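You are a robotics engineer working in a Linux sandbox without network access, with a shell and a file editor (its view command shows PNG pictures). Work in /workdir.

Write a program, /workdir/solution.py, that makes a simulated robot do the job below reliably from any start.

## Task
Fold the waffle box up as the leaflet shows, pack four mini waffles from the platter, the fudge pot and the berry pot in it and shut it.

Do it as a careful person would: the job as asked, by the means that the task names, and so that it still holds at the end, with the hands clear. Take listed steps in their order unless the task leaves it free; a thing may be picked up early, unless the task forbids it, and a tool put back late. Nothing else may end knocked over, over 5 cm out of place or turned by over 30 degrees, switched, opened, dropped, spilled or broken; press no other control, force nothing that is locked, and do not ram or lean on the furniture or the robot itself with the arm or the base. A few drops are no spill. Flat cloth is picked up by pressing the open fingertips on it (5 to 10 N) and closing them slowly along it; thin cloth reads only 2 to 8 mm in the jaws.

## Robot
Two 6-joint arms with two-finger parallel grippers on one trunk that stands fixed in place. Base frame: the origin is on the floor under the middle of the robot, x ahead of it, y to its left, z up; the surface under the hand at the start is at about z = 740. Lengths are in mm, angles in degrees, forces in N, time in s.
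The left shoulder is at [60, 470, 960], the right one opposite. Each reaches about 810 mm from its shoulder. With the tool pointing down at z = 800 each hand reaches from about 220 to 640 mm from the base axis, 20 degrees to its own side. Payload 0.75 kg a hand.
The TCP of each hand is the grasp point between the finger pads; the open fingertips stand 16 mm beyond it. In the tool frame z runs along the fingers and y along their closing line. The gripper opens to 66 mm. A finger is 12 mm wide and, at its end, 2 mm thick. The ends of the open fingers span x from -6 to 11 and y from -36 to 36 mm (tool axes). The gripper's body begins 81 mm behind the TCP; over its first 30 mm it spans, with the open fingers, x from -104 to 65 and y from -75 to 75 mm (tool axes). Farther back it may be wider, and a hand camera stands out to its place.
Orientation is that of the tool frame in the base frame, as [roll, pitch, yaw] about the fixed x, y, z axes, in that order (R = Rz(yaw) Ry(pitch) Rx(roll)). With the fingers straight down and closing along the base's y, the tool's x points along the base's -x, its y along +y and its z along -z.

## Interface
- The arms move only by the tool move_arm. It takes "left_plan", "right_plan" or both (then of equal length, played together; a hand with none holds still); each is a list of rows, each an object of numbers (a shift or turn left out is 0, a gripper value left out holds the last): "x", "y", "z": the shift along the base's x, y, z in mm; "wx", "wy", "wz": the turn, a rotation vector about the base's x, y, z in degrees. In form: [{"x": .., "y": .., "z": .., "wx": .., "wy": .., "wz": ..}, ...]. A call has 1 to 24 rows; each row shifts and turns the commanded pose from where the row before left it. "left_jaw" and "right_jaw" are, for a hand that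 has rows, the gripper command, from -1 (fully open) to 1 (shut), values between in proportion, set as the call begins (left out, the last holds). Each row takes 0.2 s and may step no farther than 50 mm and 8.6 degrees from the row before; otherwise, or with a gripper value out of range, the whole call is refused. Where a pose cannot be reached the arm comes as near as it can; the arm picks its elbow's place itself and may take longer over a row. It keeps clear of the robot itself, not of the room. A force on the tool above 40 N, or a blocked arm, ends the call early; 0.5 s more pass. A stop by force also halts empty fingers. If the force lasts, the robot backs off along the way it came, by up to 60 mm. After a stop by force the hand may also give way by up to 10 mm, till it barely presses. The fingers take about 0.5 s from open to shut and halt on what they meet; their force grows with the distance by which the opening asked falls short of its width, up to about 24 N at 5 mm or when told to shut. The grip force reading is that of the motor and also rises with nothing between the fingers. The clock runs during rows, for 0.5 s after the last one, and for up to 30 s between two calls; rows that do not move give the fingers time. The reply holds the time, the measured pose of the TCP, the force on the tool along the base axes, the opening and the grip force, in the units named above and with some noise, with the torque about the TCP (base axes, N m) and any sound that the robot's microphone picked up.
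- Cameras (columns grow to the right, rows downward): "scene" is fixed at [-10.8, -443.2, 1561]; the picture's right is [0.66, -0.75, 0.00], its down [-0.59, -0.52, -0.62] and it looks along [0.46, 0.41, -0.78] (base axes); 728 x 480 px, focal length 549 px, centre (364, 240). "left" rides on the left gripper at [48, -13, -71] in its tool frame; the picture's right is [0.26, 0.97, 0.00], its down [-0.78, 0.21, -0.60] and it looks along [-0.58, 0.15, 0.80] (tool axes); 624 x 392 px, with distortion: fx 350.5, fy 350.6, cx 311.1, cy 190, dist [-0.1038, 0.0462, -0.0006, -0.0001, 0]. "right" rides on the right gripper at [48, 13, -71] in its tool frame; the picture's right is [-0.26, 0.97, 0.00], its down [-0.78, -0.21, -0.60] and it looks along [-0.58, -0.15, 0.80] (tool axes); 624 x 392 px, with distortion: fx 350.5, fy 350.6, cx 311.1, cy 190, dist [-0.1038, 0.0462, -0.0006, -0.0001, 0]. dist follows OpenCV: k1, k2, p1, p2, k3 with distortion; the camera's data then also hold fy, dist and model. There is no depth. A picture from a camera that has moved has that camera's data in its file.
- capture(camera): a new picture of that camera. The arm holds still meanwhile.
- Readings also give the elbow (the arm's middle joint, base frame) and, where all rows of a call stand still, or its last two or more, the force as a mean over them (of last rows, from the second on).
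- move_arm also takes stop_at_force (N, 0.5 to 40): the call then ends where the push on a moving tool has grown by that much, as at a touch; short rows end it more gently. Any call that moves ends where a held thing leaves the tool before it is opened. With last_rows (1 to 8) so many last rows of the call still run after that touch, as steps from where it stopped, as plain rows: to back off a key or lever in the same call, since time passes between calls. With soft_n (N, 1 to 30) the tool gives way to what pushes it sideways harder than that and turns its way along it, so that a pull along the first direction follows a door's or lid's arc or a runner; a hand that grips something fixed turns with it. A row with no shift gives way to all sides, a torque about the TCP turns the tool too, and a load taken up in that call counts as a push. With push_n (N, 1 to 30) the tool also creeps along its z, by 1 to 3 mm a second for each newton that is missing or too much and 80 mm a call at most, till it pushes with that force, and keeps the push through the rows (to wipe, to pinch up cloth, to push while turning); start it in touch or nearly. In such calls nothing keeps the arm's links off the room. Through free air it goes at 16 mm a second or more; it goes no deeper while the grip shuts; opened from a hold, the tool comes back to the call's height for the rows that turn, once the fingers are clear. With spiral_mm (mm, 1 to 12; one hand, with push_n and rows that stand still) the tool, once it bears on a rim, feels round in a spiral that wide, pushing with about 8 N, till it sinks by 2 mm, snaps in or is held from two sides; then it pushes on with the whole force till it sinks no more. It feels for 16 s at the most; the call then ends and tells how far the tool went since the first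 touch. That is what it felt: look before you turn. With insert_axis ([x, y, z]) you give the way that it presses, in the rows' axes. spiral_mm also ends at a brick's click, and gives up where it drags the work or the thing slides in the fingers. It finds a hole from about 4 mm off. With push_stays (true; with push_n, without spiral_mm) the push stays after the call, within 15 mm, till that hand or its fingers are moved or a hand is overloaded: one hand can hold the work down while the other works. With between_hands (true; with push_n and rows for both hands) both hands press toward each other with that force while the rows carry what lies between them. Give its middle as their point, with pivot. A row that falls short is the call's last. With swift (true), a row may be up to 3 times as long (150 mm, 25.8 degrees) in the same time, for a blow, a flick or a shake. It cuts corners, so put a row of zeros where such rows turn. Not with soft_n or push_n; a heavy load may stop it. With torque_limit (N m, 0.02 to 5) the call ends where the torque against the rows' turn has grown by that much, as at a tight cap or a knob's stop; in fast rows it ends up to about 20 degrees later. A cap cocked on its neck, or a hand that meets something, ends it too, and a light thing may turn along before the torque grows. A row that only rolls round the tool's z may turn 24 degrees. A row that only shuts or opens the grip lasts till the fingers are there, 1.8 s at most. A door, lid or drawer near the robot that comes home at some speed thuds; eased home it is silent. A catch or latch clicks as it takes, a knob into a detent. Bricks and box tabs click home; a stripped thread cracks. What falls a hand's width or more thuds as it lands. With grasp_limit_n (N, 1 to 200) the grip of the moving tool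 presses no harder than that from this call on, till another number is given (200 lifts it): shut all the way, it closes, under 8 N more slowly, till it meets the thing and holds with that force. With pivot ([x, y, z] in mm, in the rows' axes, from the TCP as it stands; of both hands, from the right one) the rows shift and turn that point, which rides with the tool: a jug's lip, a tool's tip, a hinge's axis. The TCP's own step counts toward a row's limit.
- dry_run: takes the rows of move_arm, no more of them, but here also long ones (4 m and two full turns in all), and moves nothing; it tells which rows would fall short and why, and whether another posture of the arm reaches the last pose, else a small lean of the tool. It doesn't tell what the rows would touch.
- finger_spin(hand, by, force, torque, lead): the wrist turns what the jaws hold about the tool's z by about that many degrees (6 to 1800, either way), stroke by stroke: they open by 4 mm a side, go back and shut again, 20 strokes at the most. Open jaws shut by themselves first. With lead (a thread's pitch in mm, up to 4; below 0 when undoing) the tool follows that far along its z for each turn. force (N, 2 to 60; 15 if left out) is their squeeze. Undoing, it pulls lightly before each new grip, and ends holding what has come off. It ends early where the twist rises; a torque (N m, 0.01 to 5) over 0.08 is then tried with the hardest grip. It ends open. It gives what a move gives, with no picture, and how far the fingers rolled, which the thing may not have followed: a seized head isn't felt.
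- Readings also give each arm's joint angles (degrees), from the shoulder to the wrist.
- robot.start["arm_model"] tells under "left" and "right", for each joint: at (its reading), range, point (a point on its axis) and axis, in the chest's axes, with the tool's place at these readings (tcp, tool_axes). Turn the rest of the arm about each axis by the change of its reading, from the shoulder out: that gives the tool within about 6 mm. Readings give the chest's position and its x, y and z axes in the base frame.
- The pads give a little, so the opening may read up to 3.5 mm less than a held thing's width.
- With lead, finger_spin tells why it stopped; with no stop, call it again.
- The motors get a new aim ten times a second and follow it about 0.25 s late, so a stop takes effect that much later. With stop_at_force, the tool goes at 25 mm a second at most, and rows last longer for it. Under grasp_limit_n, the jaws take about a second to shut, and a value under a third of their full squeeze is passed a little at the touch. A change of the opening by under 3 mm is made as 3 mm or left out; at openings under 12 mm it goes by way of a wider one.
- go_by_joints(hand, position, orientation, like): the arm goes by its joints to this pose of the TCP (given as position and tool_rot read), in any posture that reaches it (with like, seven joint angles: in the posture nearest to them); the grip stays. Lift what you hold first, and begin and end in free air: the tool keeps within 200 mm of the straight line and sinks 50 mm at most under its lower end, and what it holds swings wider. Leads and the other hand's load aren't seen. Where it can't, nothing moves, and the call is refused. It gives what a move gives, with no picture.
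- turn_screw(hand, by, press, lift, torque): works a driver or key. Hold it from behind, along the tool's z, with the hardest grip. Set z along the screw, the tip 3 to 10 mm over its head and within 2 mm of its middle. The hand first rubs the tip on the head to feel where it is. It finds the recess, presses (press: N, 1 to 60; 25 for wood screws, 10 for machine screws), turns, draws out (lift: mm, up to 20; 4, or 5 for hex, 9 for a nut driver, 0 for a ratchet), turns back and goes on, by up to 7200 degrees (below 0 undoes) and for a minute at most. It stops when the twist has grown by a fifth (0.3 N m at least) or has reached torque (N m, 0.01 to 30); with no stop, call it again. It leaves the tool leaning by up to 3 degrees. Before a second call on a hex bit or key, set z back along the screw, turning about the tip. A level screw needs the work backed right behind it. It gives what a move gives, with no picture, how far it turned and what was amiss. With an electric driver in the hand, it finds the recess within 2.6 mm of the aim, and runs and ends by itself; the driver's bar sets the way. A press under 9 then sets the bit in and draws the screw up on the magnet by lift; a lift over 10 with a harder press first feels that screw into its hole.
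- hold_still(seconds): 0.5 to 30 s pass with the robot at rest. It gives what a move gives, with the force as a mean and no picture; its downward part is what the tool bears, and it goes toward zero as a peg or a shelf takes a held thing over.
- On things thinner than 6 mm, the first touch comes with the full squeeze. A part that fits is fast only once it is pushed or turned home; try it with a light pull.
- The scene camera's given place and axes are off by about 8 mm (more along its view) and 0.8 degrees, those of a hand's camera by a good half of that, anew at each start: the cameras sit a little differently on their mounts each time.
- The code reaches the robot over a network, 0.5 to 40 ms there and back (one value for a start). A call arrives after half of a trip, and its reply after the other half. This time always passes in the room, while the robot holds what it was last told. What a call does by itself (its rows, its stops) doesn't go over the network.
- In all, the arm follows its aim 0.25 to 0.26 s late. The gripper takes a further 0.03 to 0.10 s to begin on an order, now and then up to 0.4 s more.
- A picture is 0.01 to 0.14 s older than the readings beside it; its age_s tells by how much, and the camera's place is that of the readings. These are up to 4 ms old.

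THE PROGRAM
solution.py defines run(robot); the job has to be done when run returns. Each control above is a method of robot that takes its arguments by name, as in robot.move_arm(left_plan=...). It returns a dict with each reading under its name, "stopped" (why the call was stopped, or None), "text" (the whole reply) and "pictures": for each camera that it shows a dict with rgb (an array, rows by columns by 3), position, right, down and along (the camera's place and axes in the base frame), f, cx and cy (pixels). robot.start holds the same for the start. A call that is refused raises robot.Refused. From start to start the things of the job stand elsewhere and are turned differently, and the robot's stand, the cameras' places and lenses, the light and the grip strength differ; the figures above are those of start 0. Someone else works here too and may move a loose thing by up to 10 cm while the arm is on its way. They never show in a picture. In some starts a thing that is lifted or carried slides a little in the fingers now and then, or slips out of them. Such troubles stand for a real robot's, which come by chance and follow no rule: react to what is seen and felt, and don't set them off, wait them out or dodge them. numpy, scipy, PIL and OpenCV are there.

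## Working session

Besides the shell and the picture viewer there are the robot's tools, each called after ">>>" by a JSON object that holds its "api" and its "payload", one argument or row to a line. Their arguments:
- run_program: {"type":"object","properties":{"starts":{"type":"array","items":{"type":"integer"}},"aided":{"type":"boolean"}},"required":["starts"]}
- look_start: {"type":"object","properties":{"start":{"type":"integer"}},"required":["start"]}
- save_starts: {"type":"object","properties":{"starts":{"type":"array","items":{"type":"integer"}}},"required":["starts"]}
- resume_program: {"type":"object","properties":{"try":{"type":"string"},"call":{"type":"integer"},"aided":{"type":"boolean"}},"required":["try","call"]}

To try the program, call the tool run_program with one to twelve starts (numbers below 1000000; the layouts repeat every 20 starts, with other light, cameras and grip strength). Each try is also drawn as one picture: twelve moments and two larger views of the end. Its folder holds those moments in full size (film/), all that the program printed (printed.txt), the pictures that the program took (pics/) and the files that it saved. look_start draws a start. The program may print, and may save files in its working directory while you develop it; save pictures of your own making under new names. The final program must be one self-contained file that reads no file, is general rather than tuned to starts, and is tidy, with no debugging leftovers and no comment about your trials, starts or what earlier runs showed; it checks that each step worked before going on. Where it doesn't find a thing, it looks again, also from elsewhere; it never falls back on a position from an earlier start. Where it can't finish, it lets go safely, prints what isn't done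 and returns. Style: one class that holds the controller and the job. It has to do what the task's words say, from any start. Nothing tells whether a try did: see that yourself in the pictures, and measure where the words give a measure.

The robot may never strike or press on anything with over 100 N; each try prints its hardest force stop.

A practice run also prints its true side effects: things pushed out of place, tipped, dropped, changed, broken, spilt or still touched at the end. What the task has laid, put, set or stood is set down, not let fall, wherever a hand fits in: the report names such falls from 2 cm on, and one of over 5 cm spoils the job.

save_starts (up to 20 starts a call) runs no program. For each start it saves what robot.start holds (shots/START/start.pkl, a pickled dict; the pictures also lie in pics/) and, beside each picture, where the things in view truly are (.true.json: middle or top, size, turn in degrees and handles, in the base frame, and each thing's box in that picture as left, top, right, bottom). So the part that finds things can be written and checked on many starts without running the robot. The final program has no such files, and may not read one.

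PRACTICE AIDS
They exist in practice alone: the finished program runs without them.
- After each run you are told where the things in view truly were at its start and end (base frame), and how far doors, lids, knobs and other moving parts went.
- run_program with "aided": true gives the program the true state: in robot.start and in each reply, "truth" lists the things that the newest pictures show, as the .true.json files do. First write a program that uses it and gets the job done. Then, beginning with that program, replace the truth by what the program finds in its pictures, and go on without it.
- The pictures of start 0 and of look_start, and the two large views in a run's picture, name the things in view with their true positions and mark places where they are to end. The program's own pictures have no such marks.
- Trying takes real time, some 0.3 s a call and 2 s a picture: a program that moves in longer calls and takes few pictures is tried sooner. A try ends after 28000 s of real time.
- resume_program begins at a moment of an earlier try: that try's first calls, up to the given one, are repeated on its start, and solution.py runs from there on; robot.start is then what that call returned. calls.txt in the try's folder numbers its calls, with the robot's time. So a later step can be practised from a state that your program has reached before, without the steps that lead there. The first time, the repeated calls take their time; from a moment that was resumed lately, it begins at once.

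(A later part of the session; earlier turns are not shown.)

```bash
cd /workdir; cat src/a_base.py src/b_box.py
```

```text
"""Fold the waffle box, pack four waffles and two pots in it, and shut it.

Lengths are in mm, angles in degrees, forces in N. Places are given in the box's frame unless
said otherwise: its origin lies on the table under the middle of the box's floor, y runs toward
the lid and x away from the robot. A pose is (place, axes, tip): the point `tip` of the tool is
at `place` and the tool's axes are the columns of `axes`.
"""
import re
from types import SimpleNamespace

import cv2
import numpy as np
from scipy.spatial.transform import Rotation

LEFT, RIGHT, SCENE = "left", "right", "scene"
HANDS = (LEFT, RIGHT)
TABLE = 740.0        # height of the table top
TABLE_EDGE = 290.0   # from this x on there is table under the work
X, Y, Z = np.eye(3)


# ------------------------------------------------------------------------------ geometry

def vec(*values):
    return np.array(values, float)


def unit(v):
    return v / np.linalg.norm(v, axis=-1, keepdims=True)


def cos(angle):
    return np.cos(np.radians(angle))


def sin(angle):
    return np.sin(np.radians(angle))


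def atan(rise, run):
    return np.degrees(np.arctan2(rise, run))


def wrap(angle, period=360):
    return (angle + period / 2) % period - period / 2


def turn(rotation_vector):
    return cv2.Rodrigues(np.radians(rotation_vector))[0]


def turn_between(start, end):
    return Rotation.from_matrix(end @ start.T).as_rotvec(degrees=True)


def steps(start, end, count):
    """Evenly spaced values after `start`, up to `end`."""
    return np.linspace(start, end, count + 1)[1:]


def tool_axes(along, closing):
    return np.column_stack([np.cross(closing, along), closing, along])


def leaning(azimuth, tilt, roll=0):
    """Axes of a tool that points down and, by `tilt`, toward `azimuth`."""
    return turn(azimuth * Z) @ turn(-tilt * Y) @ tool_axes(-Z, Y) @ turn(roll * Z)


def twist(axis, point):
    """Motion per degree about a line, as (turn, shift of the origin)."""
    return np.radians(np.r_[axis, np.cross(point, axis)])


# ----------------------------------------------------------------------------- arm model

JOINT_LOW = vec(-175, -104, 2, -175, -105, -175)
JOINT_HIGH = vec(175, 70, 178, 175, 126, 175)
UPPER_ARM, FOREARM, HAND_LENGTH = vec(60, 0, 300), 300.0, 199.7
SAG = vec(0, 0.132, 0.156, 1.1, 0.66, 2.0)        # lag per N m of the arm's own weight
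GIVE = vec(0.6, 0.22, 0.2, 1.1, 0.5, 2.5)         # lag per N m of a push at the fingers
PLAY = vec(0.16, 0.19, 0.21, 0.17, 0.2, 0.15)     # dead band of the friction
PLAY_PER_LOAD = vec(0, 0.072, 0.031, 0, 0.1, 0)
FINGER = [((-3.5, 10), (-1.5, 3), 17.5), ((-28, 26), (0, 33), -40)]  # x, y spans at two z
LEVER = np.radians([600, 600, 450, 100, 200, 20])  # fingertip travel per degree


def footing(hand, error):
    """The shoulder's place and the axes that the arm stands on, given its shift and tilt."""
    root = vec(60, 470 if hand == LEFT else -470, 960) + error[:3]
    return root, turn(vec(*error[3:5], 0))


def linkage(hand, joints, error=np.zeros(5)):
    """Joint axes, a point on each, and the tool's place and axes, in the base frame."""
    mirror = -1 if hand == LEFT else 1
    root, stand = footing(hand, error)
    base = stand @ turn(mirror * joints[0] * Z)
    fore = base @ turn((joints[1] + joints[2]) * Y)
    rolled = fore @ turn(mirror * joints[3] * Z)
    tool = rolled @ turn(joints[4] * Y) @ turn(mirror * joints[5] * Z)
    elbow = root + base @ turn(joints[1] * Y) @ UPPER_ARM
    wrist = elbow + FOREARM * fore[:, 2]
    return SimpleNamespace(
        axes=np.array([mirror * base[:, 2], base[:, 1], base[:, 1], mirror * fore[:, 2],
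                       rolled[:, 1], mirror * tool[:, 2]]),
        points=np.array([root, root, elbow, wrist, wrist, wrist]),
        tcp=wrist + HAND_LENGTH * tool[:, 2], tool=tool)


def joints_for(hand, tcp, tool, near=None, error=np.zeros(5)):
    """Joint angles for a pose of the TCP, in the posture nearest to `near`."""
    mirror = -1 if hand == LEFT else 1
    root, stand = footing(hand, error)
    wrist, tool = stand.T @ (tcp - HAND_LENGTH * tool[:, 2] - root), stand.T @ tool
    span, upper = np.linalg.norm(wrist), np.linalg.norm(UPPER_ARM)
    if span > upper + FOREARM - 0.5:
        raise RuntimeError(f"a pose is beyond the {hand} arm's reach")
    azimuth, slope = atan(wrist[1], wrist[0]), atan(np.hypot(*wrist[:2]), wrist[2])
    back, on = (np.degrees(np.arccos((a * a + span * span - b * b) / (2 * a * span)))
                for a, b in ((upper, FOREARM), (FOREARM, upper)))
    lift = slope - back - atan(UPPER_ARM[0], UPPER_ARM[2])
    rest = (turn(azimuth * Z) @ turn((slope + on) * Y)).T @ tool
    postures = [vec(mirror * azimuth, lift, slope + on - lift,
                    mirror * atan(k * rest[1, 2], k * rest[0, 2]),
                    k * np.degrees(np.arccos(np.clip(rest[2, 2], -1, 1))),
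                    mirror * atan(k * rest[2, 1], -k * rest[2, 0])) for k in (1, -1)]
    if near is None:
        return postures[0]
    return min((near + wrap(p - near) for p in postures), key=lambda p: np.abs(p - near).sum())


def joint_margin(joints):
    return min((joints - JOINT_LOW).min(), (JOINT_HIGH - joints).min())


def weight_torques(hand, joints):
    arm = linkage(hand, joints)
    upper, fore = np.diff(arm.points[1:4], axis=0)
    held = 0.82 * arm.tool @ vec(-12, 0, 80)
    moments = [0 * Z, 2.1 * upper + 1.28 * fore + held, 1.28 * fore + held, held, held, held]
    return (arm.axes * np.cross(moments, -9.81e-3 * Z)).sum(1)


def push_torques(hand, joints, force, tip):
    arm = linkage(hand, joints)
    return (arm.axes * np.cross(arm.tcp + arm.tool @ tip - arm.points, force)).sum(1) / 1000


# ------------------------------------------------------------------------- the box's card

HALF_CARD = 1.5
SIDE_HINGE, EAR_HINGE, END_HINGE, WING_HINGE = 91.7, 93.2, 96.7, 87.3
WALL, WALL_TOP, INNER_WALL, LID = 51.0, 6.8, 48.2, 183.2
SIDES = {-1: "near", 1: "far"}
ENDS = {-1: "front", 1: "back"}


def card_panels():
    """Each panel's parent, hinge point, hinge axis and convex outlines on the flat blank."""
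    def strip(y0, half0, y1, half1, middle=0):
        return [(middle - half0, y0), (middle + half0, y0),
                (middle + half1, y1), (middle - half1, y1)]

    side = [(91.7, -93.2), (142.5, -93.2), (142.5, 93.2), (91.7, 93.2)]
    ear = [(95.4, 93.2), (140.6, 93.2), (140.6, 132.5), (130.3, 152.4), (95.4, 152.4)]
    wing = [(87.3, 154), (97.7, 157.8), (107.7, 165), (116.3, 175.4), (130, 201.7),
            (130, 307.2), (87.3, 323.7)]
    tabs = [strip(-202.6, 18, -205.6, 16, middle) for middle in (-50, 50)]
    panels = {
        "floor": (None, -END_HINGE * Y, X, [strip(-96.7, 91.7, 96.7, 91.7)]),
        "front wall": ("floor", -END_HINGE * Y, -X, [strip(-96.7, 93, -147.6, 93)]),
        "wall top": ("front wall", -147.6 * Y, -X, [strip(-147.6, 89, -154.4, 89)]),
        "inner wall": ("wall top", -154.4 * Y, -X, [strip(-154.4, 88.8, -202.6, 86)] + tabs),
        "back wall": ("floor", END_HINGE * Y, X, [strip(96.7, 91.5, 147.8, 91.5)]),
        "lid": ("back wall", 147.8 * Y, X, [strip(147.8, 87.3, 331, 87.3)]),
        "flap": ("lid", 331 * Y, X, [strip(331, 82.3, 374, 70.4)])}
    for sx, which in SIDES.items():
        panels[f"{which} side"] = ("floor", sx * SIDE_HINGE * X, -sx * Y, [side * vec(sx, 1)])
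        panels[f"{which} wing"] = ("lid", sx * WING_HINGE * X, -sx * Y, [wing * vec(sx, 1)])
        for sy, end in ENDS.items():
            panels[f"{which} {end} ear"] = (f"{which} side", sy * EAR_HINGE * Y, sy * X,
                                            [ear * vec(sx, sy)])
    return panels


def card_model():
    """The panels as convex plates (bounding planes) with points along their rims."""
    panels = card_panels()
    names = list(panels)
    carried = np.eye(len(names), dtype=bool)
    planes, plate_panel, rim = [], [], []
    for index, (parent, _, _, outlines) in enumerate(panels.values()):
        if parent:
            carried[index] |= carried[names.index(parent)]
        for outline in outlines:
            corners = np.c_[outline, np.zeros(len(outline))]
            faces = [(*Z, HALF_CARD), (*-Z, HALF_CARD)]
            for a, b in zip(corners, np.roll(corners, -1, 0)):
                out = unit(np.cross(b - a, Z))
                out *= np.sign(out @ (a - corners.mean(0)))
                faces.append((*out, out @ a))
                count = int(np.linalg.norm(b - a) / 5.5)
                rim += [(index, *(a + (b - a) * (k + 0.5) / count), *out) for k in range(count)]
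            planes.append(faces + faces[:9 - len(faces)][:1] * (9 - len(faces)))
            plate_panel.append(index)
    rim = np.array(rim)
    return SimpleNamespace(panels=panels, names=names, carried=carried, planes=np.array(planes),
                           plate_panel=plate_panel, rim_panel=rim[:, 0].astype(int),
                           rim=rim[:, 1:4], rim_out=rim[:, 4:])


CARD = card_model()

# The state that the pictures are fitted with: the box's x, y and yaw, its folds, and the errors
# of the scene camera (shift, turn) and of each arm (its footing's shift and tilt, its six
# joints, its camera's shift and turn).
BOX = slice(0, 3)
FOLDS = slice(3, 3 + len(CARD.names))
FOLD = {name: FOLDS.start + index for index, name in enumerate(CARD.names)}
ERRORS = {SCENE: slice(FOLDS.stop, FOLDS.stop + 6), LEFT: slice(FOLDS.stop + 6, FOLDS.stop + 23),
          RIGHT: slice(FOLDS.stop + 23, FOLDS.stop + 40)}
STATE_SIZE = FOLDS.stop + 40


def posed_card(state):
    """The card in the base frame, with the motion that each entry of the state gives it."""
    origin = vec(state[0], state[1], TABLE + HALF_CARD)
    frames = {None: (turn(state[2] * Z), origin)}
    twists = [np.r_[0 * X, X], np.r_[0 * Y, Y], twist(Z, origin)]
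    for name, (parent, point, axis, _) in CARD.panels.items():
        axes, shift = frames[parent]
        folded = axes @ turn(state[FOLD[name]] * axis)
        frames[name] = (folded, shift + (axes - folded) @ point)
        twists.append(twist(axes @ axis, shift + axes @ point))
    axes, shift = (np.array([frames[name][k] for name in CARD.names]) for k in (0, 1))
    normals = np.einsum("pij,pkj->pki", axes[CARD.plate_panel], CARD.planes[..., :3])
    own = axes[CARD.rim_panel]
    return SimpleNamespace(
        twists=np.array(twists), normals=normals,
        offsets=CARD.planes[..., 3] + np.einsum("pki,pi->pk", normals, shift[CARD.plate_panel]),
        rim=np.einsum("nij,nj->ni", own, CARD.rim) + shift[CARD.rim_panel],
        out=np.einsum("nij,nj->ni", own, CARD.rim_out), up=own[:, :, 2])


def hits_card(card, eye, points):
    """Which of the rays from `eye` through `points` meet the card."""
    room = (card.offsets - card.normals @ eye).T[:, :, None].astype(np.float32)
    speed = (card.normals.transpose(1, 0, 2) @ (points - eye).T + 1e-9).astype(np.float32)
    time = room / speed
    return (np.where(speed < 0, time, 0).max(0) < np.where(speed > 0, time, 1e9).min(0)).any(0)


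# ------------------------------------------------------------------------------- pictures

def project(camera, points):
    """Pixels of base-frame points; those out of view land outside the picture."""
    local = (points - camera.eye) @ camera.axes
    flat = local[..., :2] / np.maximum(local[..., 2:], 1e-3)
    radius = (flat ** 2).sum(-1, keepdims=True).clip(0, 2)
    k1, k2, p1, p2, k3 = camera.distortion
    gain = 1 + radius * (k1 + radius * (k2 + radius * k3)) + 2 * flat @ [[p2], [p1]]
    return (camera.centre + camera.focal * (flat * gain + radius * [p2, p1])).clip(-1e4, 1e4)


def sample(image, pixels):
    """The image's values at a grid of pixels; NaN outside it."""
    return cv2.remap(image, pixels.astype(np.float32), None, cv2.INTER_LINEAR,
                     borderValue=(np.nan,) * 4)


def table_grid(x_range, y_range, step, height=0):
    xs, ys = np.meshgrid(np.arange(*x_range, step), np.arange(*y_range, step), indexing="ij")
    return np.stack([xs, ys, np.full(xs.shape, TABLE + height)], -1).astype(float)


def tones(rgb):
    """Redness, blueness and brightness of each pixel, as logarithms."""
    red, green, blue = np.log(cv2.GaussianBlur(rgb.astype(np.float32), (0, 0), 0.7) + 3).T
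    return np.ascontiguousarray(np.stack([red - green, blue - green, (red + green) / 2]).T)


def hide_fingers(picture, gap):
    """Blank out the fingers in a hand camera's picture: they mirror the colours around them."""
    arm = linkage(picture.name, picture.joints)
    for side in (-1, 1):
        corners = [(x, side * (gap / 2 + y), z) for xs, ys, z in FINGER for x in xs for y in ys]
        pixels = project(picture, arm.tcp + corners @ arm.tool.T).astype(np.int32)
        cv2.fillConvexPoly(picture.tone, cv2.convexHull(pixels), (np.nan,) * 3)


def palette(camera, tone):
    """The green table's tone and how much warmer the card is, or None if too little shows."""
    seen = sample(tone, project(camera, table_grid((300, 700), (-520, 520), 4))).reshape(-1, 3)
    green = seen[(seen[:, 0] < -0.06) & (seen[:, 0] < seen[:, 1]) & (seen[:, 2] > 4.2)]
    if len(green) < 300:
        return None
    table = np.median(green, 0)
    warmth = (seen - table) @ (X - Y)
    card = warmth[(warmth > 0.3) & (warmth < 0.75)]
    return table, np.median(card) if len(card) > 300 else 0.44


def card_and_table(tone):
    """Warmth (0 on the table, 1 on the card), and which tones are card and which table."""
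    red, blue, bright = np.moveaxis(tone, -1, 0)
    warmth = red - blue
    return (warmth, (warmth > 0.62) & (warmth < 2.2) & (bright > -1.1),
            (warmth < 0.28) & (red < 0.24) & (bright > -0.75))


def outline_offsets(card, camera, reach):
    """Seek the card's outline against the table within `reach` of where the model has it."""
    view = camera.eye - card.rim
    face = np.where(((view * card.up).sum(1) > 0) != ((view * card.out).sum(1) > 0), 1, -1)
    up = card.up * face[:, None]
    points = card.rim + HALF_CARD * up
    across = unit(np.cross(view, np.cross(card.up, card.out)))
    across *= np.sign((across * (card.out + up)).sum(1))[:, None]
    pixel = np.linalg.norm(view, axis=1) / camera.focal[0]
    pixels = project(camera, points)
    index = np.flatnonzero((np.abs(pixels - camera.centre) < camera.centre + 10).all(1))
    for distance in (0.5, 4):
        beside = points[index] + distance * pixel[index, None] * across[index]
        index = index[~hits_card(card, camera.eye, beside)]
    if len(index) < 2:
        return None
    points, across, pixel, pixels = points[index], across[index], pixel[index], pixels[index]
    direction = project(camera, points + across * pixel[:, None]) - pixels
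    limit = np.clip(reach / pixel, 2, 60)
    margin, half = 3, int(limit.max()) + 4
    offsets = np.arange(-half, half + 1.0)
    lines = sample(camera.tone, pixels[:, None] + offsets[:, None] * direction[:, None])
    warmth, is_card, is_table = card_and_table(lines)
    at = np.arange(margin - 1, len(offsets) - margin)
    inside, outside = at - margin + 1, at + margin
    level = (warmth[:, inside] + warmth[:, outside]) / 2
    above, below = warmth[:, at] - level, warmth[:, at + 1] - level
    crossing = is_card[:, inside] & is_table[:, outside] & (above >= 0) & (below < 0)
    place = np.where(crossing, offsets[at] + above / np.where(crossing, above - below, 1), 1e3)
    offset = place[np.arange(len(index)), np.abs(place).argmin(1)]
    found = np.abs(offset) <= limit
    ray = points - camera.eye
    over_table = camera.eye[0] + ray[:, 0] * (TABLE - camera.eye[2]) / ray[:, 2] > TABLE_EDGE
    return SimpleNamespace(
        points=points, panel=CARD.rim_panel[index], offset=offset * pixel, found=found,
        noise=np.hypot(0.4 * pixel, 0.4), lever=np.c_[np.cross(points, across), across],
        wrong=~found & (is_table[:, half - margin] | is_card[:, half + margin] & over_table))


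def aimed(picture, state):
    """A picture's camera with its errors taken out, and the motion that each error gives it."""
    error = state[ERRORS[picture.name]]
    if picture.name == SCENE:
        carrier, twists, eye, axes = np.eye(3), [], picture.eye, picture.axes
    else:
        read = linkage(picture.name, picture.joints)
        arm = linkage(picture.name, picture.joints + error[5:11], error)
        carrier, twists = arm.tool, [np.r_[0 * axis, axis] for axis in (X, Y, Z)]
        twists += [twist(axis, arm.points[0]) for axis in (X, Y)]
        twists += map(twist, arm.axes, arm.points)
        eye = arm.tcp + carrier @ read.tool.T @ (picture.eye - read.tcp)
        axes = read.tool.T @ picture.axes
    eye = eye + carrier @ error[-6:-3]
    twists += [np.r_[0 * axis, axis] for axis in carrier.T]
    twists += [twist(axis, eye) for axis in carrier.T]
    return SimpleNamespace(**{**vars(picture), "eye": eye, "twists": np.array(twists),
                              "axes": carrier @ turn(error[-3:]) @ axes})


def fit_outline(pictures, start, expected, spread, reaches, ignored=()):
    """Fit the state to the card's outline; entries with no spread stay as they are."""
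    state, free = start.copy(), spread > 0
    trusted = ~CARD.carried[:, [CARD.names.index(name) for name in ignored]].any(1)
    for reach in reaches:
        card, rows, offsets, noise = posed_card(state), [np.zeros((0, STATE_SIZE))], [[]], [[]]
        for picture in pictures:
            camera = aimed(picture, state)
            edge = outline_offsets(card, camera, reach)
            if edge:
                used = edge.found & trusted[edge.panel]
                row = np.zeros((used.sum(), STATE_SIZE))
                row[:, :FOLDS.stop] = edge.lever[used] @ card.twists.T
                row[:, FOLDS] *= CARD.carried[edge.panel[used]]
                row[:, ERRORS[picture.name]] = -edge.lever[used] @ camera.twists.T
                rows.append(row)
                offsets.append(edge.offset[used])
                noise.append(np.hypot(edge.noise[used], reach / 5))
        rows, offsets, noise = np.vstack(rows)[:, free], np.hstack(offsets), np.hstack(noise)
        stiffness, change = spread[free] ** -2, np.zeros(free.sum())
        for _ in range(4):
            weighted = rows.T * (0.3 / (noise ** 2 + (offsets - rows @ change) ** 2))
            change = np.linalg.solve(weighted @ rows + np.diag(stiffness),
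                                     weighted @ offsets + stiffness * (expected - state)[free])
        state[free] += change
    return state


def agreement(pictures, state):
    """How many points of the model's outline the pictures confirm, and how many they deny."""
    card, confirmed, denied = posed_card(state), 0.0, 0.0
    for picture in pictures:
        edge = outline_offsets(card, aimed(picture, state), 3)
        if edge:
            close = np.exp(-(edge.offset / edge.noise) ** 2 / 12)[edge.found]
            confirmed += close.sum()
            denied += edge.wrong.sum() + 0.5 * (1 - close).sum()
    return confirmed, denied


def search_table(picture, state, yaws):
    """The state with the box shifted and turned to where the picture shows its shape."""
    camera, cell = aimed(picture, state), 5
    table = table_grid((-250, 1150), (-700, 850), cell)
    _, is_card, is_table = card_and_table(sample(camera.tone, project(camera, table)))
    seen = is_card.astype(np.float32) - is_table
    best, best_score = state, -np.inf
    for yaw in yaws:
        trial = state.copy()
        trial[2] = yaw
        around = table_grid(state[0] + vec(-420, 420), state[1] + vec(-420, 420), cell)
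        shape = hits_card(posed_card(trial), camera.eye, around.reshape(-1, 3))
        shape = shape.reshape(around.shape[:2]).astype(np.uint8)
        template = 2.0 * shape - cv2.dilate(shape, np.ones((9, 9)))
        scores = cv2.matchTemplate(seen, template.astype(np.float32), cv2.TM_CCORR)
        if scores.max() > best_score:
            corner = np.unravel_index(scores.argmax(), scores.shape)
            trial[:2] += (table[corner] - around[0, 0])[:2]
            best, best_score = trial, scores.max()
    return best
```

```bash
cd /workdir; cat src/d_poses.py src/e_ctl.py
```

```text
# ---------------------------------------------------------------------------------- poses

OPEN, SHUT = 66, 0
FULL_GRIP = 200
TIP = vec(1.5, 0, 16)             # the point between the ends of the fingers
BASE = vec(0, 0, 0)               # the base frame, raised to the table top, as x, y, yaw

# Where the box is put for each part of the work, so that the arms reach it: x, y, yaw.
FOR_SIDES, FOR_FRONT, FOR_BACK = vec(385, 75, 0), vec(358, 50, -8), vec(385, 50, -15)
FOR_FLAP, FOR_PACKING = vec(355, 55, 5), vec(365, -30, 5)

PARKED = {LEFT: (vec(330, 400, 230), leaning(-15, 0), TIP),
          RIGHT: (vec(330, -400, 230), leaning(15, 0), TIP)}

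# Views that calibrate a hand: y of the point looked at, azimuth, tilt, roll and distance.
VIEWS = {
    LEFT: [(120, 5, 45, -105, 320), (240, 50, 45, -150, 240), (240, -85, 15, -15, 280),
           (0, -10, 25, 90, 320), (0, -160, 30, -120, 280), (60, -70, 40, 150, 280),
           (240, 80, 10, 30, 280)],
    RIGHT: [(-120, 100, 20, -30, 320), (-120, 145, 35, 60, 320), (0, 40, 30, -90, 320),
            (-120, -20, 40, 165, 280), (-120, -65, 30, -165, 240), (60, 10, 40, -105, 320),
            (60, 100, 40, 105, 320)]}


def placed(pose, frame):
    """A pose given in a frame on the table, in the base frame."""
    place, axes, tip = pose
    heading = turn(frame[2] * Z)
    return vec(frame[0], frame[1], TABLE) + heading @ place, heading @ axes, tip


def backed(pose, distance):
    place, axes, tip = pose
    return place - distance * axes[:, 2], axes, tip


def view_pose(hand, target, axes, distance):
    """The pose from which the hand's camera has `target` in the middle of its picture."""
    mirror = -1 if hand == LEFT else 1
    return target, axes, vec(48, 13 * mirror, -71) + distance * vec(-0.58, -0.15 * mirror, 0.8)


def pinch_pose(hinge, out, inside, height, tilt, gap):
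    """The jaws astride a panel that lies toward `out`, the inner fingertip `inside` its hinge."""
    axes = turn(tilt * np.cross(out, Z)) @ tool_axes(-Z, np.abs(out))
    return hinge - inside * out + height * Z, axes, TIP - out.sum() * gap / 2 * Y


def wall_pose(hinge, out, angle, radius):
    """The jaws on both faces of a wall that stands at `angle`, `radius` from its hinge."""
    axis = np.cross(out, Z)
    return (hinge + HALF_CARD * Z + radius * turn(angle * axis) @ out,
            turn((angle - 90) * axis) @ tool_axes(-Z, np.abs(out)), TIP)


def ear_pose(sx, sy, angle, height):
    """The jaws, from above, on both faces of an ear that is folded by `angle`."""
    along = vec(-sx * sin(angle), sy * cos(angle), 0)
    facing = sx if sy > 0 else 1
    return (vec(sx * SIDE_HINGE, sy * EAR_HINGE, height) + 40 * along,
            tool_axes(-Z, np.cross(-Z, facing * along)), TIP)


def heading(angle):
    """A direction in the box's middle plane: 0 points toward the lid's end, 90 up."""
    return vec(0, cos(angle), sin(angle))


def profile_pose(place, slope, finger=0, lean=0):
    """The jaws in the box's middle plane, coming from `heading(slope)`.

    `finger` moves the point that is put at `place` along the closing line, toward the finger
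    that is nearer the lid when the hand points down."""
    closing = heading(slope - 90)
    return place, turn(-lean * closing) @ tool_axes(-heading(slope), closing), TIP + finger * Y


def tray_pose(height, tilt=0):
    """The jaws on the finished front wall, the tray tipped forward by `tilt`."""
    return profile_pose(-98.2 * Y + turn(tilt * X) @ vec(0, 4.9, height), 90 + tilt)


def back_hinge(tilt=0):
    return -98.2 * Y + turn(tilt * X) @ vec(0, 194.9, HALF_CARD)


def flap_pose(rise, fold, tilt=0, slope=None):
    """The jaws on the flap, folded by `fold`, when back wall and lid rise at `rise`."""
    place = back_hinge(tilt) + (WALL + LID) * heading(rise) + 22 * heading(rise + fold)
    return profile_pose(place, rise + fold if slope is None else slope, lean=15)


def wing_pose(sx, rise, fold):
    """The jaws on a wing, folded by `fold`, coming from the flap's end of the lid."""
    along = heading(rise)
    out = sx * cos(fold) * X + sin(fold) * heading(rise + 90)
    place = back_hinge() + sx * WING_HINGE * X + 198 * along + 30 * out
    return place, tool_axes(-cos(25) * along - sin(25) * out, np.cross(out, along)), TIP


def on_front_flap(wall, top, distance):
    """A point on the outer face of the inner wall, `distance` from the front wall's top."""
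    return (vec(0, -END_HINGE, HALF_CARD) + WALL * heading(180 - wall)
            + distance * heading(180 - wall - top) + HALF_CARD * heading(270 - wall - top))


class WaffleBoxJob:
    """Drives the arms, follows the box by eye, and does the job step by step.

    Whatever goes wrong in a step is raised as RuntimeError; `attempt` then frees the hands,
    looks again and repeats the step from the state that the box is in.
    """

    def __init__(self, robot):
        self.robot, self.reply = robot, robot.start
        self.state = np.zeros(STATE_SIZE)
        self.folds = dict.fromkeys(CARD.names, 0.0)
        self.palettes, self.arms, self.sounds = {}, {}, []
        self.tray_frame = None

    # --------------------------------------------------------------------------- readings

    @property
    def box(self):
        return self.state[BOX].copy()

    def error(self, hand):
        return self.state[ERRORS[hand]]

    def gap(self, hand):
        return self.reply[f"{hand}_finger_gap"]

    def read_joints(self, hand):
        return np.delete(self.reply[f"{hand}_joint angles"], 2)

    def read_pose(self, hand):
        tool = Rotation.from_euler("xyz", self.reply[f"{hand}_tool_rot"], degrees=True)
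        return vec(*self.reply[f"{hand}_position"]), tool.as_matrix()

    def true_joints(self, hand):
        """The joints' true angles; the tool's pose is read more finely than they are."""
        coarse = self.read_joints(hand)
        fine = joints_for(hand, *self.read_pose(hand), coarse)
        return (fine if np.abs(fine - coarse).max() < 0.3 else coarse) + self.error(hand)[5:11]

    def aim(self, hand, tip=TIP):
        """The pose that the hand is aiming at, in the base frame."""
        arm = linkage(hand, self.arms[hand].aim, self.error(hand))
        return arm.tcp + arm.tool @ tip, arm.tool, tip

    def lag(self, hand):
        """From the fingertips to where they are meant to be, in the base frame."""
        arm = linkage(hand, self.true_joints(hand), self.error(hand))
        return self.aim(hand)[0] - arm.tcp - arm.tool @ TIP

    # ------------------------------------------------------------------------ arm control

    def order_for(self, hand):
        """The pose to command so that the soft, sticky joints come to rest at the aim."""
        arm = self.arms[hand]
        weight = weight_torques(hand, arm.aim)
        ordered = linkage(hand, arm.strained - self.error(hand)[5:11] - SAG * weight + arm.bias
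                          + arm.sense * (PLAY + PLAY_PER_LOAD * np.abs(weight)))
        return ordered.tcp, ordered.tool

    def restate(self, hand):
        """Give the present order as a pose: rows only tell changes, and a stop resets them."""
        arm = self.arms[hand]
        tcp, tool = arm.order
        try:
            self.reply = self.robot.go_by_joints(
                hand=hand, position=tcp.tolist(), like=np.insert(arm.aim, 2, 0).tolist(),
                orientation=Rotation.from_matrix(tool).as_euler("xyz", degrees=True).tolist())
        except self.robot.Refused:
            arm.order = self.read_pose(hand)

    def take_over(self, hand, joints):
        """Begin to control the arm afresh, at these joint angles."""
        self.arms[hand] = SimpleNamespace(aim=joints, strained=joints, sense=np.zeros(6),
                                          bias=np.zeros(6), push=np.zeros(3), tip=TIP)
        self.arms[hand].order = self.order_for(hand)
        self.restate(hand)

    def orders_along(self, hand, path, push):
        """The poses to command along a path of joint angles while the push changes to `push`."""
        arm = self.arms[hand]
        orders = [arm.order]
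        for joints, force in zip(path, steps(arm.push, push, len(path))):
            strained = joints + GIVE * push_torques(hand, joints, force, arm.tip)
            change = strained - arm.strained
            arm.sense = np.where(np.abs(change) > 0.01, np.sign(change), arm.sense)
            arm.bias = arm.bias * np.exp(-np.abs(change) / 3)
            arm.aim, arm.strained, arm.push = joints, strained, force
            (tcp, tool), (last_tcp, last_tool) = self.order_for(hand), arm.order
            shift, spin = tcp - last_tcp, turn_between(last_tool, tool)
            part = 1 / max(1, np.linalg.norm(shift) / 49, np.linalg.norm(spin) / 8.5)
            arm.order = last_tcp + part * shift, turn(part * spin) @ last_tool
            orders.append(arm.order)
        return orders

    def play(self, paths, gaps=None, pushes=None, grip=None):
        """Run equally long joint paths; `pushes` are forces that the hands are to end with."""
        for hand, path in paths.items():
            if min(map(joint_margin, path)) < 1:
                raise RuntimeError(f"a pose is beyond the {hand} arm's joints")
        options = {f"{hand}_jaw": float(np.clip(1 - gap / 33, -1, 1))
                   for hand, gap in (gaps or {}).items() if gap is not None}
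        if grip:
            options["grasp_limit_n"] = grip
        orders = {hand: self.orders_along(hand, path, (pushes or {}).get(hand, self.arms[hand].push))
                  for hand, path in paths.items()}
        done, count = 0, max(map(len, paths.values()))
        while done < count:
            for hand, poses in orders.items():
                part = poses[done:done + 25]
                options[f"{hand}_plan"] = [
                    dict(zip(("x", "y", "z", "wx", "wy", "wz"),
                             np.r_[b[0] - a[0], turn_between(a[1], b[1])].tolist()))
                    for a, b in zip(part, part[1:])]
            self.reply = self.robot.move_arm(**options)
            self.sounds += re.findall(r"\w+", self.reply.get("heard") or "")
            stop = self.reply["stopped"] or ""
            if "left the tool" in stop:
                row = re.search(r"row (\d+)", stop)
                done = min(count, done + (int(row.group(1)) if row else 24))
                for hand in orders:
                    self.arms[hand].order = orders[hand][done]
                for hand in HANDS:
                    self.restate(hand)
                for hand in orders:
                    self.arms[hand].order = orders[hand][-1]
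            elif stop or "out of reach" in self.reply["text"]:
                for hand, joints in [(hand, self.true_joints(hand)) for hand in HANDS]:
                    self.take_over(hand, joints)
                raise RuntimeError(stop or "a move fell short")
            else:
                done += 24

    def follow(self, ways, speed=25, spin=6, rows=1, **options):
        """Move the hands together, in straight lines, through poses in the base frame."""
        paths = {hand: [self.arms[hand].aim] for hand in ways}
        last = {hand: self.aim(hand) for hand in ways}
        for poses in zip(*ways.values()):
            legs, count = {}, rows
            for hand, (place, axes, tip) in zip(ways, poses):
                from_place, from_axes, from_tip = last[hand]
                start = from_place + from_axes @ (tip - from_tip)
                legs[hand] = start, place - start, from_axes, turn_between(from_axes, axes), tip
                travel = np.linalg.norm(place - axes @ tip - start + from_axes @ tip)
                count = max(count, travel / speed, np.linalg.norm(legs[hand][3]) / spin)
                last[hand], self.arms[hand].tip = (place, axes, tip), tip
            for hand, (start, shift, from_axes, turning, tip) in legs.items():
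                for part in steps(0, 1, int(np.ceil(count))):
                    tool = turn(part * turning) @ from_axes
                    paths[hand].append(joints_for(hand, start + part * shift - tool @ tip, tool,
                                                  paths[hand][-1], self.error(hand)))
        self.play({hand: path[1:] for hand, path in paths.items()}, **options)

    def move(self, hand, *poses, frame=None, gap=None, push=None, **options):
        """Move one hand through poses in the box's frame; with none, it stays where it is."""
        frame = self.box if frame is None else frame
        way = [placed(pose, frame) for pose in poses] or [self.aim(hand, self.arms[hand].tip)]
        pushes = {} if push is None else {hand: turn(frame[2] * Z) @ push}
        self.follow({hand: way}, gaps={hand: gap}, pushes=pushes, **options)

    def joints_at(self, hand, pose, frame=None):
        place, axes, tip = placed(pose, self.box if frame is None else frame)
        return joints_for(hand, place - axes @ tip, axes, None, self.error(hand))

    def swing(self, hand, pose, frame=None, gap=None):
        """Go to a pose through free air, by the joints."""
        start, end = self.arms[hand].aim, self.joints_at(hand, pose, frame)
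        fine = [linkage(hand, joints) for joints in np.linspace(start, end, 13)]
        count = 12 * max(max(np.linalg.norm(b.tcp - a.tcp) / 35,
                             np.linalg.norm(turn_between(a.tool, b.tool)) / 7.5)
                         for a, b in zip(fine, fine[1:]))
        self.arms[hand].tip = pose[2]
        self.play({hand: [*steps(start, end, int(count) + 1), end]}, {hand: gap}, {hand: 0 * Z})

    def settle(self, hand, tolerance=0.8, rounds=4):
        """Trim away what the friction leaves between the hand and its aim."""
        arm = self.arms[hand]
        for _ in range(rounds):
            if np.linalg.norm(self.lag(hand)) <= tolerance:
                break
            miss = arm.aim - self.true_joints(hand)
            matters, onward = np.abs(miss) * LEVER > 0.3, np.sign(miss) == arm.sense
            arm.bias = np.where(matters, np.where(onward, arm.bias + miss, arm.bias / 2), arm.bias)
            arm.sense = np.where(matters, np.sign(miss), arm.sense)
            self.play({hand: [arm.aim]})

    def shift(self, hand, distance, **options):
        """Move the hand by a distance in the base frame."""
        place, axes, tip = self.aim(hand)
        self.follow({hand: [(place + distance, axes, tip)]}, **options)

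    def wait(self, seconds):
        self.reply = self.robot.hold_still(seconds=seconds)

    def park(self, hand):
        self.swing(hand, PARKED[hand], BASE, OPEN)

    # ---------------------------------------------------------------------------- looking

    def picture(self, name):
        raw = self.robot.capture(camera=name)["pictures"][name]
        axes = Rotation.from_matrix(np.column_stack([raw["right"], raw["down"], raw["along"]]))
        picture = SimpleNamespace(
            name=name, eye=vec(*raw["position"]), axes=axes.as_matrix(), tone=tones(raw["rgb"]),
            focal=vec(raw["f"], raw.get("fy", raw["f"])), centre=vec(raw["cx"], raw["cy"]),
            distortion=raw.get("dist", np.zeros(5)))
        if name != SCENE:
            picture.joints = self.read_joints(name)
            hide_fingers(picture, self.gap(name))
        colours = palette(picture, picture.tone) or self.palettes.get(name)
        if colours is None:
            raise RuntimeError(f"the {name} camera does not see the table")
        table, warmth = self.palettes[name] = colours
        picture.tone = ((picture.tone - table) / vec(warmth, warmth, 1)).astype(np.float32)
        return picture

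    def fit_box(self, pictures, start, scans):
        """Fit the box near `start`; `scans` names the folds in doubt and their ranges."""
        spread = np.zeros(STATE_SIZE)
        spread[BOX], spread[FOLDS], spread[FOLD["floor"]] = (20, 20, 6), 1.5, 0
        state = fit_outline(pictures, start, start, spread, (20, 14, 9, 6, 4), scans)
        expected = start.copy()
        for name, (low, high) in scans.items():
            trials = np.tile(state, (int((high - low) / 3) + 1, 1))
            trials[:, FOLD[name]] = angles = np.linspace(low, high, len(trials))
            scores = [np.subtract(*agreement(pictures, trial)) for trial in trials]
            state = trials[np.argmax(scores - 0.05 * np.abs(angles - self.folds[name]))]
            expected[FOLD[name]], spread[FOLD[name]] = state[FOLD[name]], 6
        state = fit_outline(pictures, state, expected, spread, (5, 4, 3, 2))
        return state, *agreement(pictures, state)

    def look(self, *hands, scans=None):
        """Find the box anew with the scene camera and the cameras of these hands."""
        pictures, scans = [self.picture(name) for name in (SCENE, *hands)], scans or {}
        start = self.state.copy()
        start[FOLDS] = list(self.folds.values())
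        fit = self.fit_box(pictures, start, scans)
        if fit[1] < 60 or fit[2] > 0.15 * fit[1]:
            start = search_table(pictures[0], start, start[2] + np.arange(-40, 41, 5))
            fit = max(fit, self.fit_box(pictures, start, scans), key=lambda f: f[1] - f[2])
        state, confirmed, denied = fit
        if confirmed < 30 or denied > 0.4 * confirmed:
            raise RuntimeError("the box is not seen as it should be")
        self.state = state
        self.folds.update({name: state[FOLD[name]] for name in scans})

    def calibrate(self):
        """Find the flat blank, and from many views of it the errors of arms and cameras."""
        spread = np.zeros(STATE_SIZE)
        spread[BOX], spread[ERRORS[SCENE]] = (30, 30, 10), (8, 8, 12, 0.8, 0.8, 0.8)
        pictures = [self.picture(SCENE)]
        self.state[BOX] = 450, 50, 0
        start = search_table(pictures[0], self.state, np.arange(-90, 91, 5))
        self.state = fit_outline(pictures, start, start, spread, (15, 10, 6, 4))
        for hand in HANDS:
            spread[ERRORS[hand]] = [1.5] * 3 + [0.6] * 2 + [1, 0.6, 0.6, 3, 0.7, 2.5] + [4] * 3 + [0.5] * 3
            for y, azimuth, tilt, roll, distance in VIEWS[hand]:
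                pose = view_pose(hand, y * Y, leaning(azimuth - self.box[2], tilt, roll), distance)
                if self.reaches(hand, pose):
                    self.swing(hand, pose, gap=OPEN)
                    pictures.append(self.picture(hand))
            self.park(hand)
        expected = np.zeros(STATE_SIZE)
        expected[BOX] = self.box
        state = fit_outline(pictures, self.state, expected, spread, (40, 30, 22, 15, 10, 6, 4, 3, 2, 2))
        counts = [agreement([picture], state) for picture in pictures]
        if len(pictures) < 11 or any(denied > 5 + 0.2 * confirmed for confirmed, denied in counts):
            raise RuntimeError("the views of the blank do not agree")
        self.state = state

    def reaches(self, hand, *poses, frame=None, margin=3):
        try:
            return all(joint_margin(self.joints_at(hand, pose, frame)) > margin for pose in poses)
        except RuntimeError:
            return False

    def approach(self, hand, pose, gap, scans=None):
        """Hover at a pose and look; follow the box if it turns out to lie elsewhere."""
        for _ in range(3):
            before = self.box
            self.swing(hand, pose, gap=gap)
            self.look(hand, scans=scans)
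            if self.is_at(before, 20, 8):
                return
        raise RuntimeError("the box does not stay in its place")

    def is_at(self, frame, distance, angle):
        off = self.box - frame
        return np.hypot(*off[:2]) <= distance and abs(off[2]) <= angle
```

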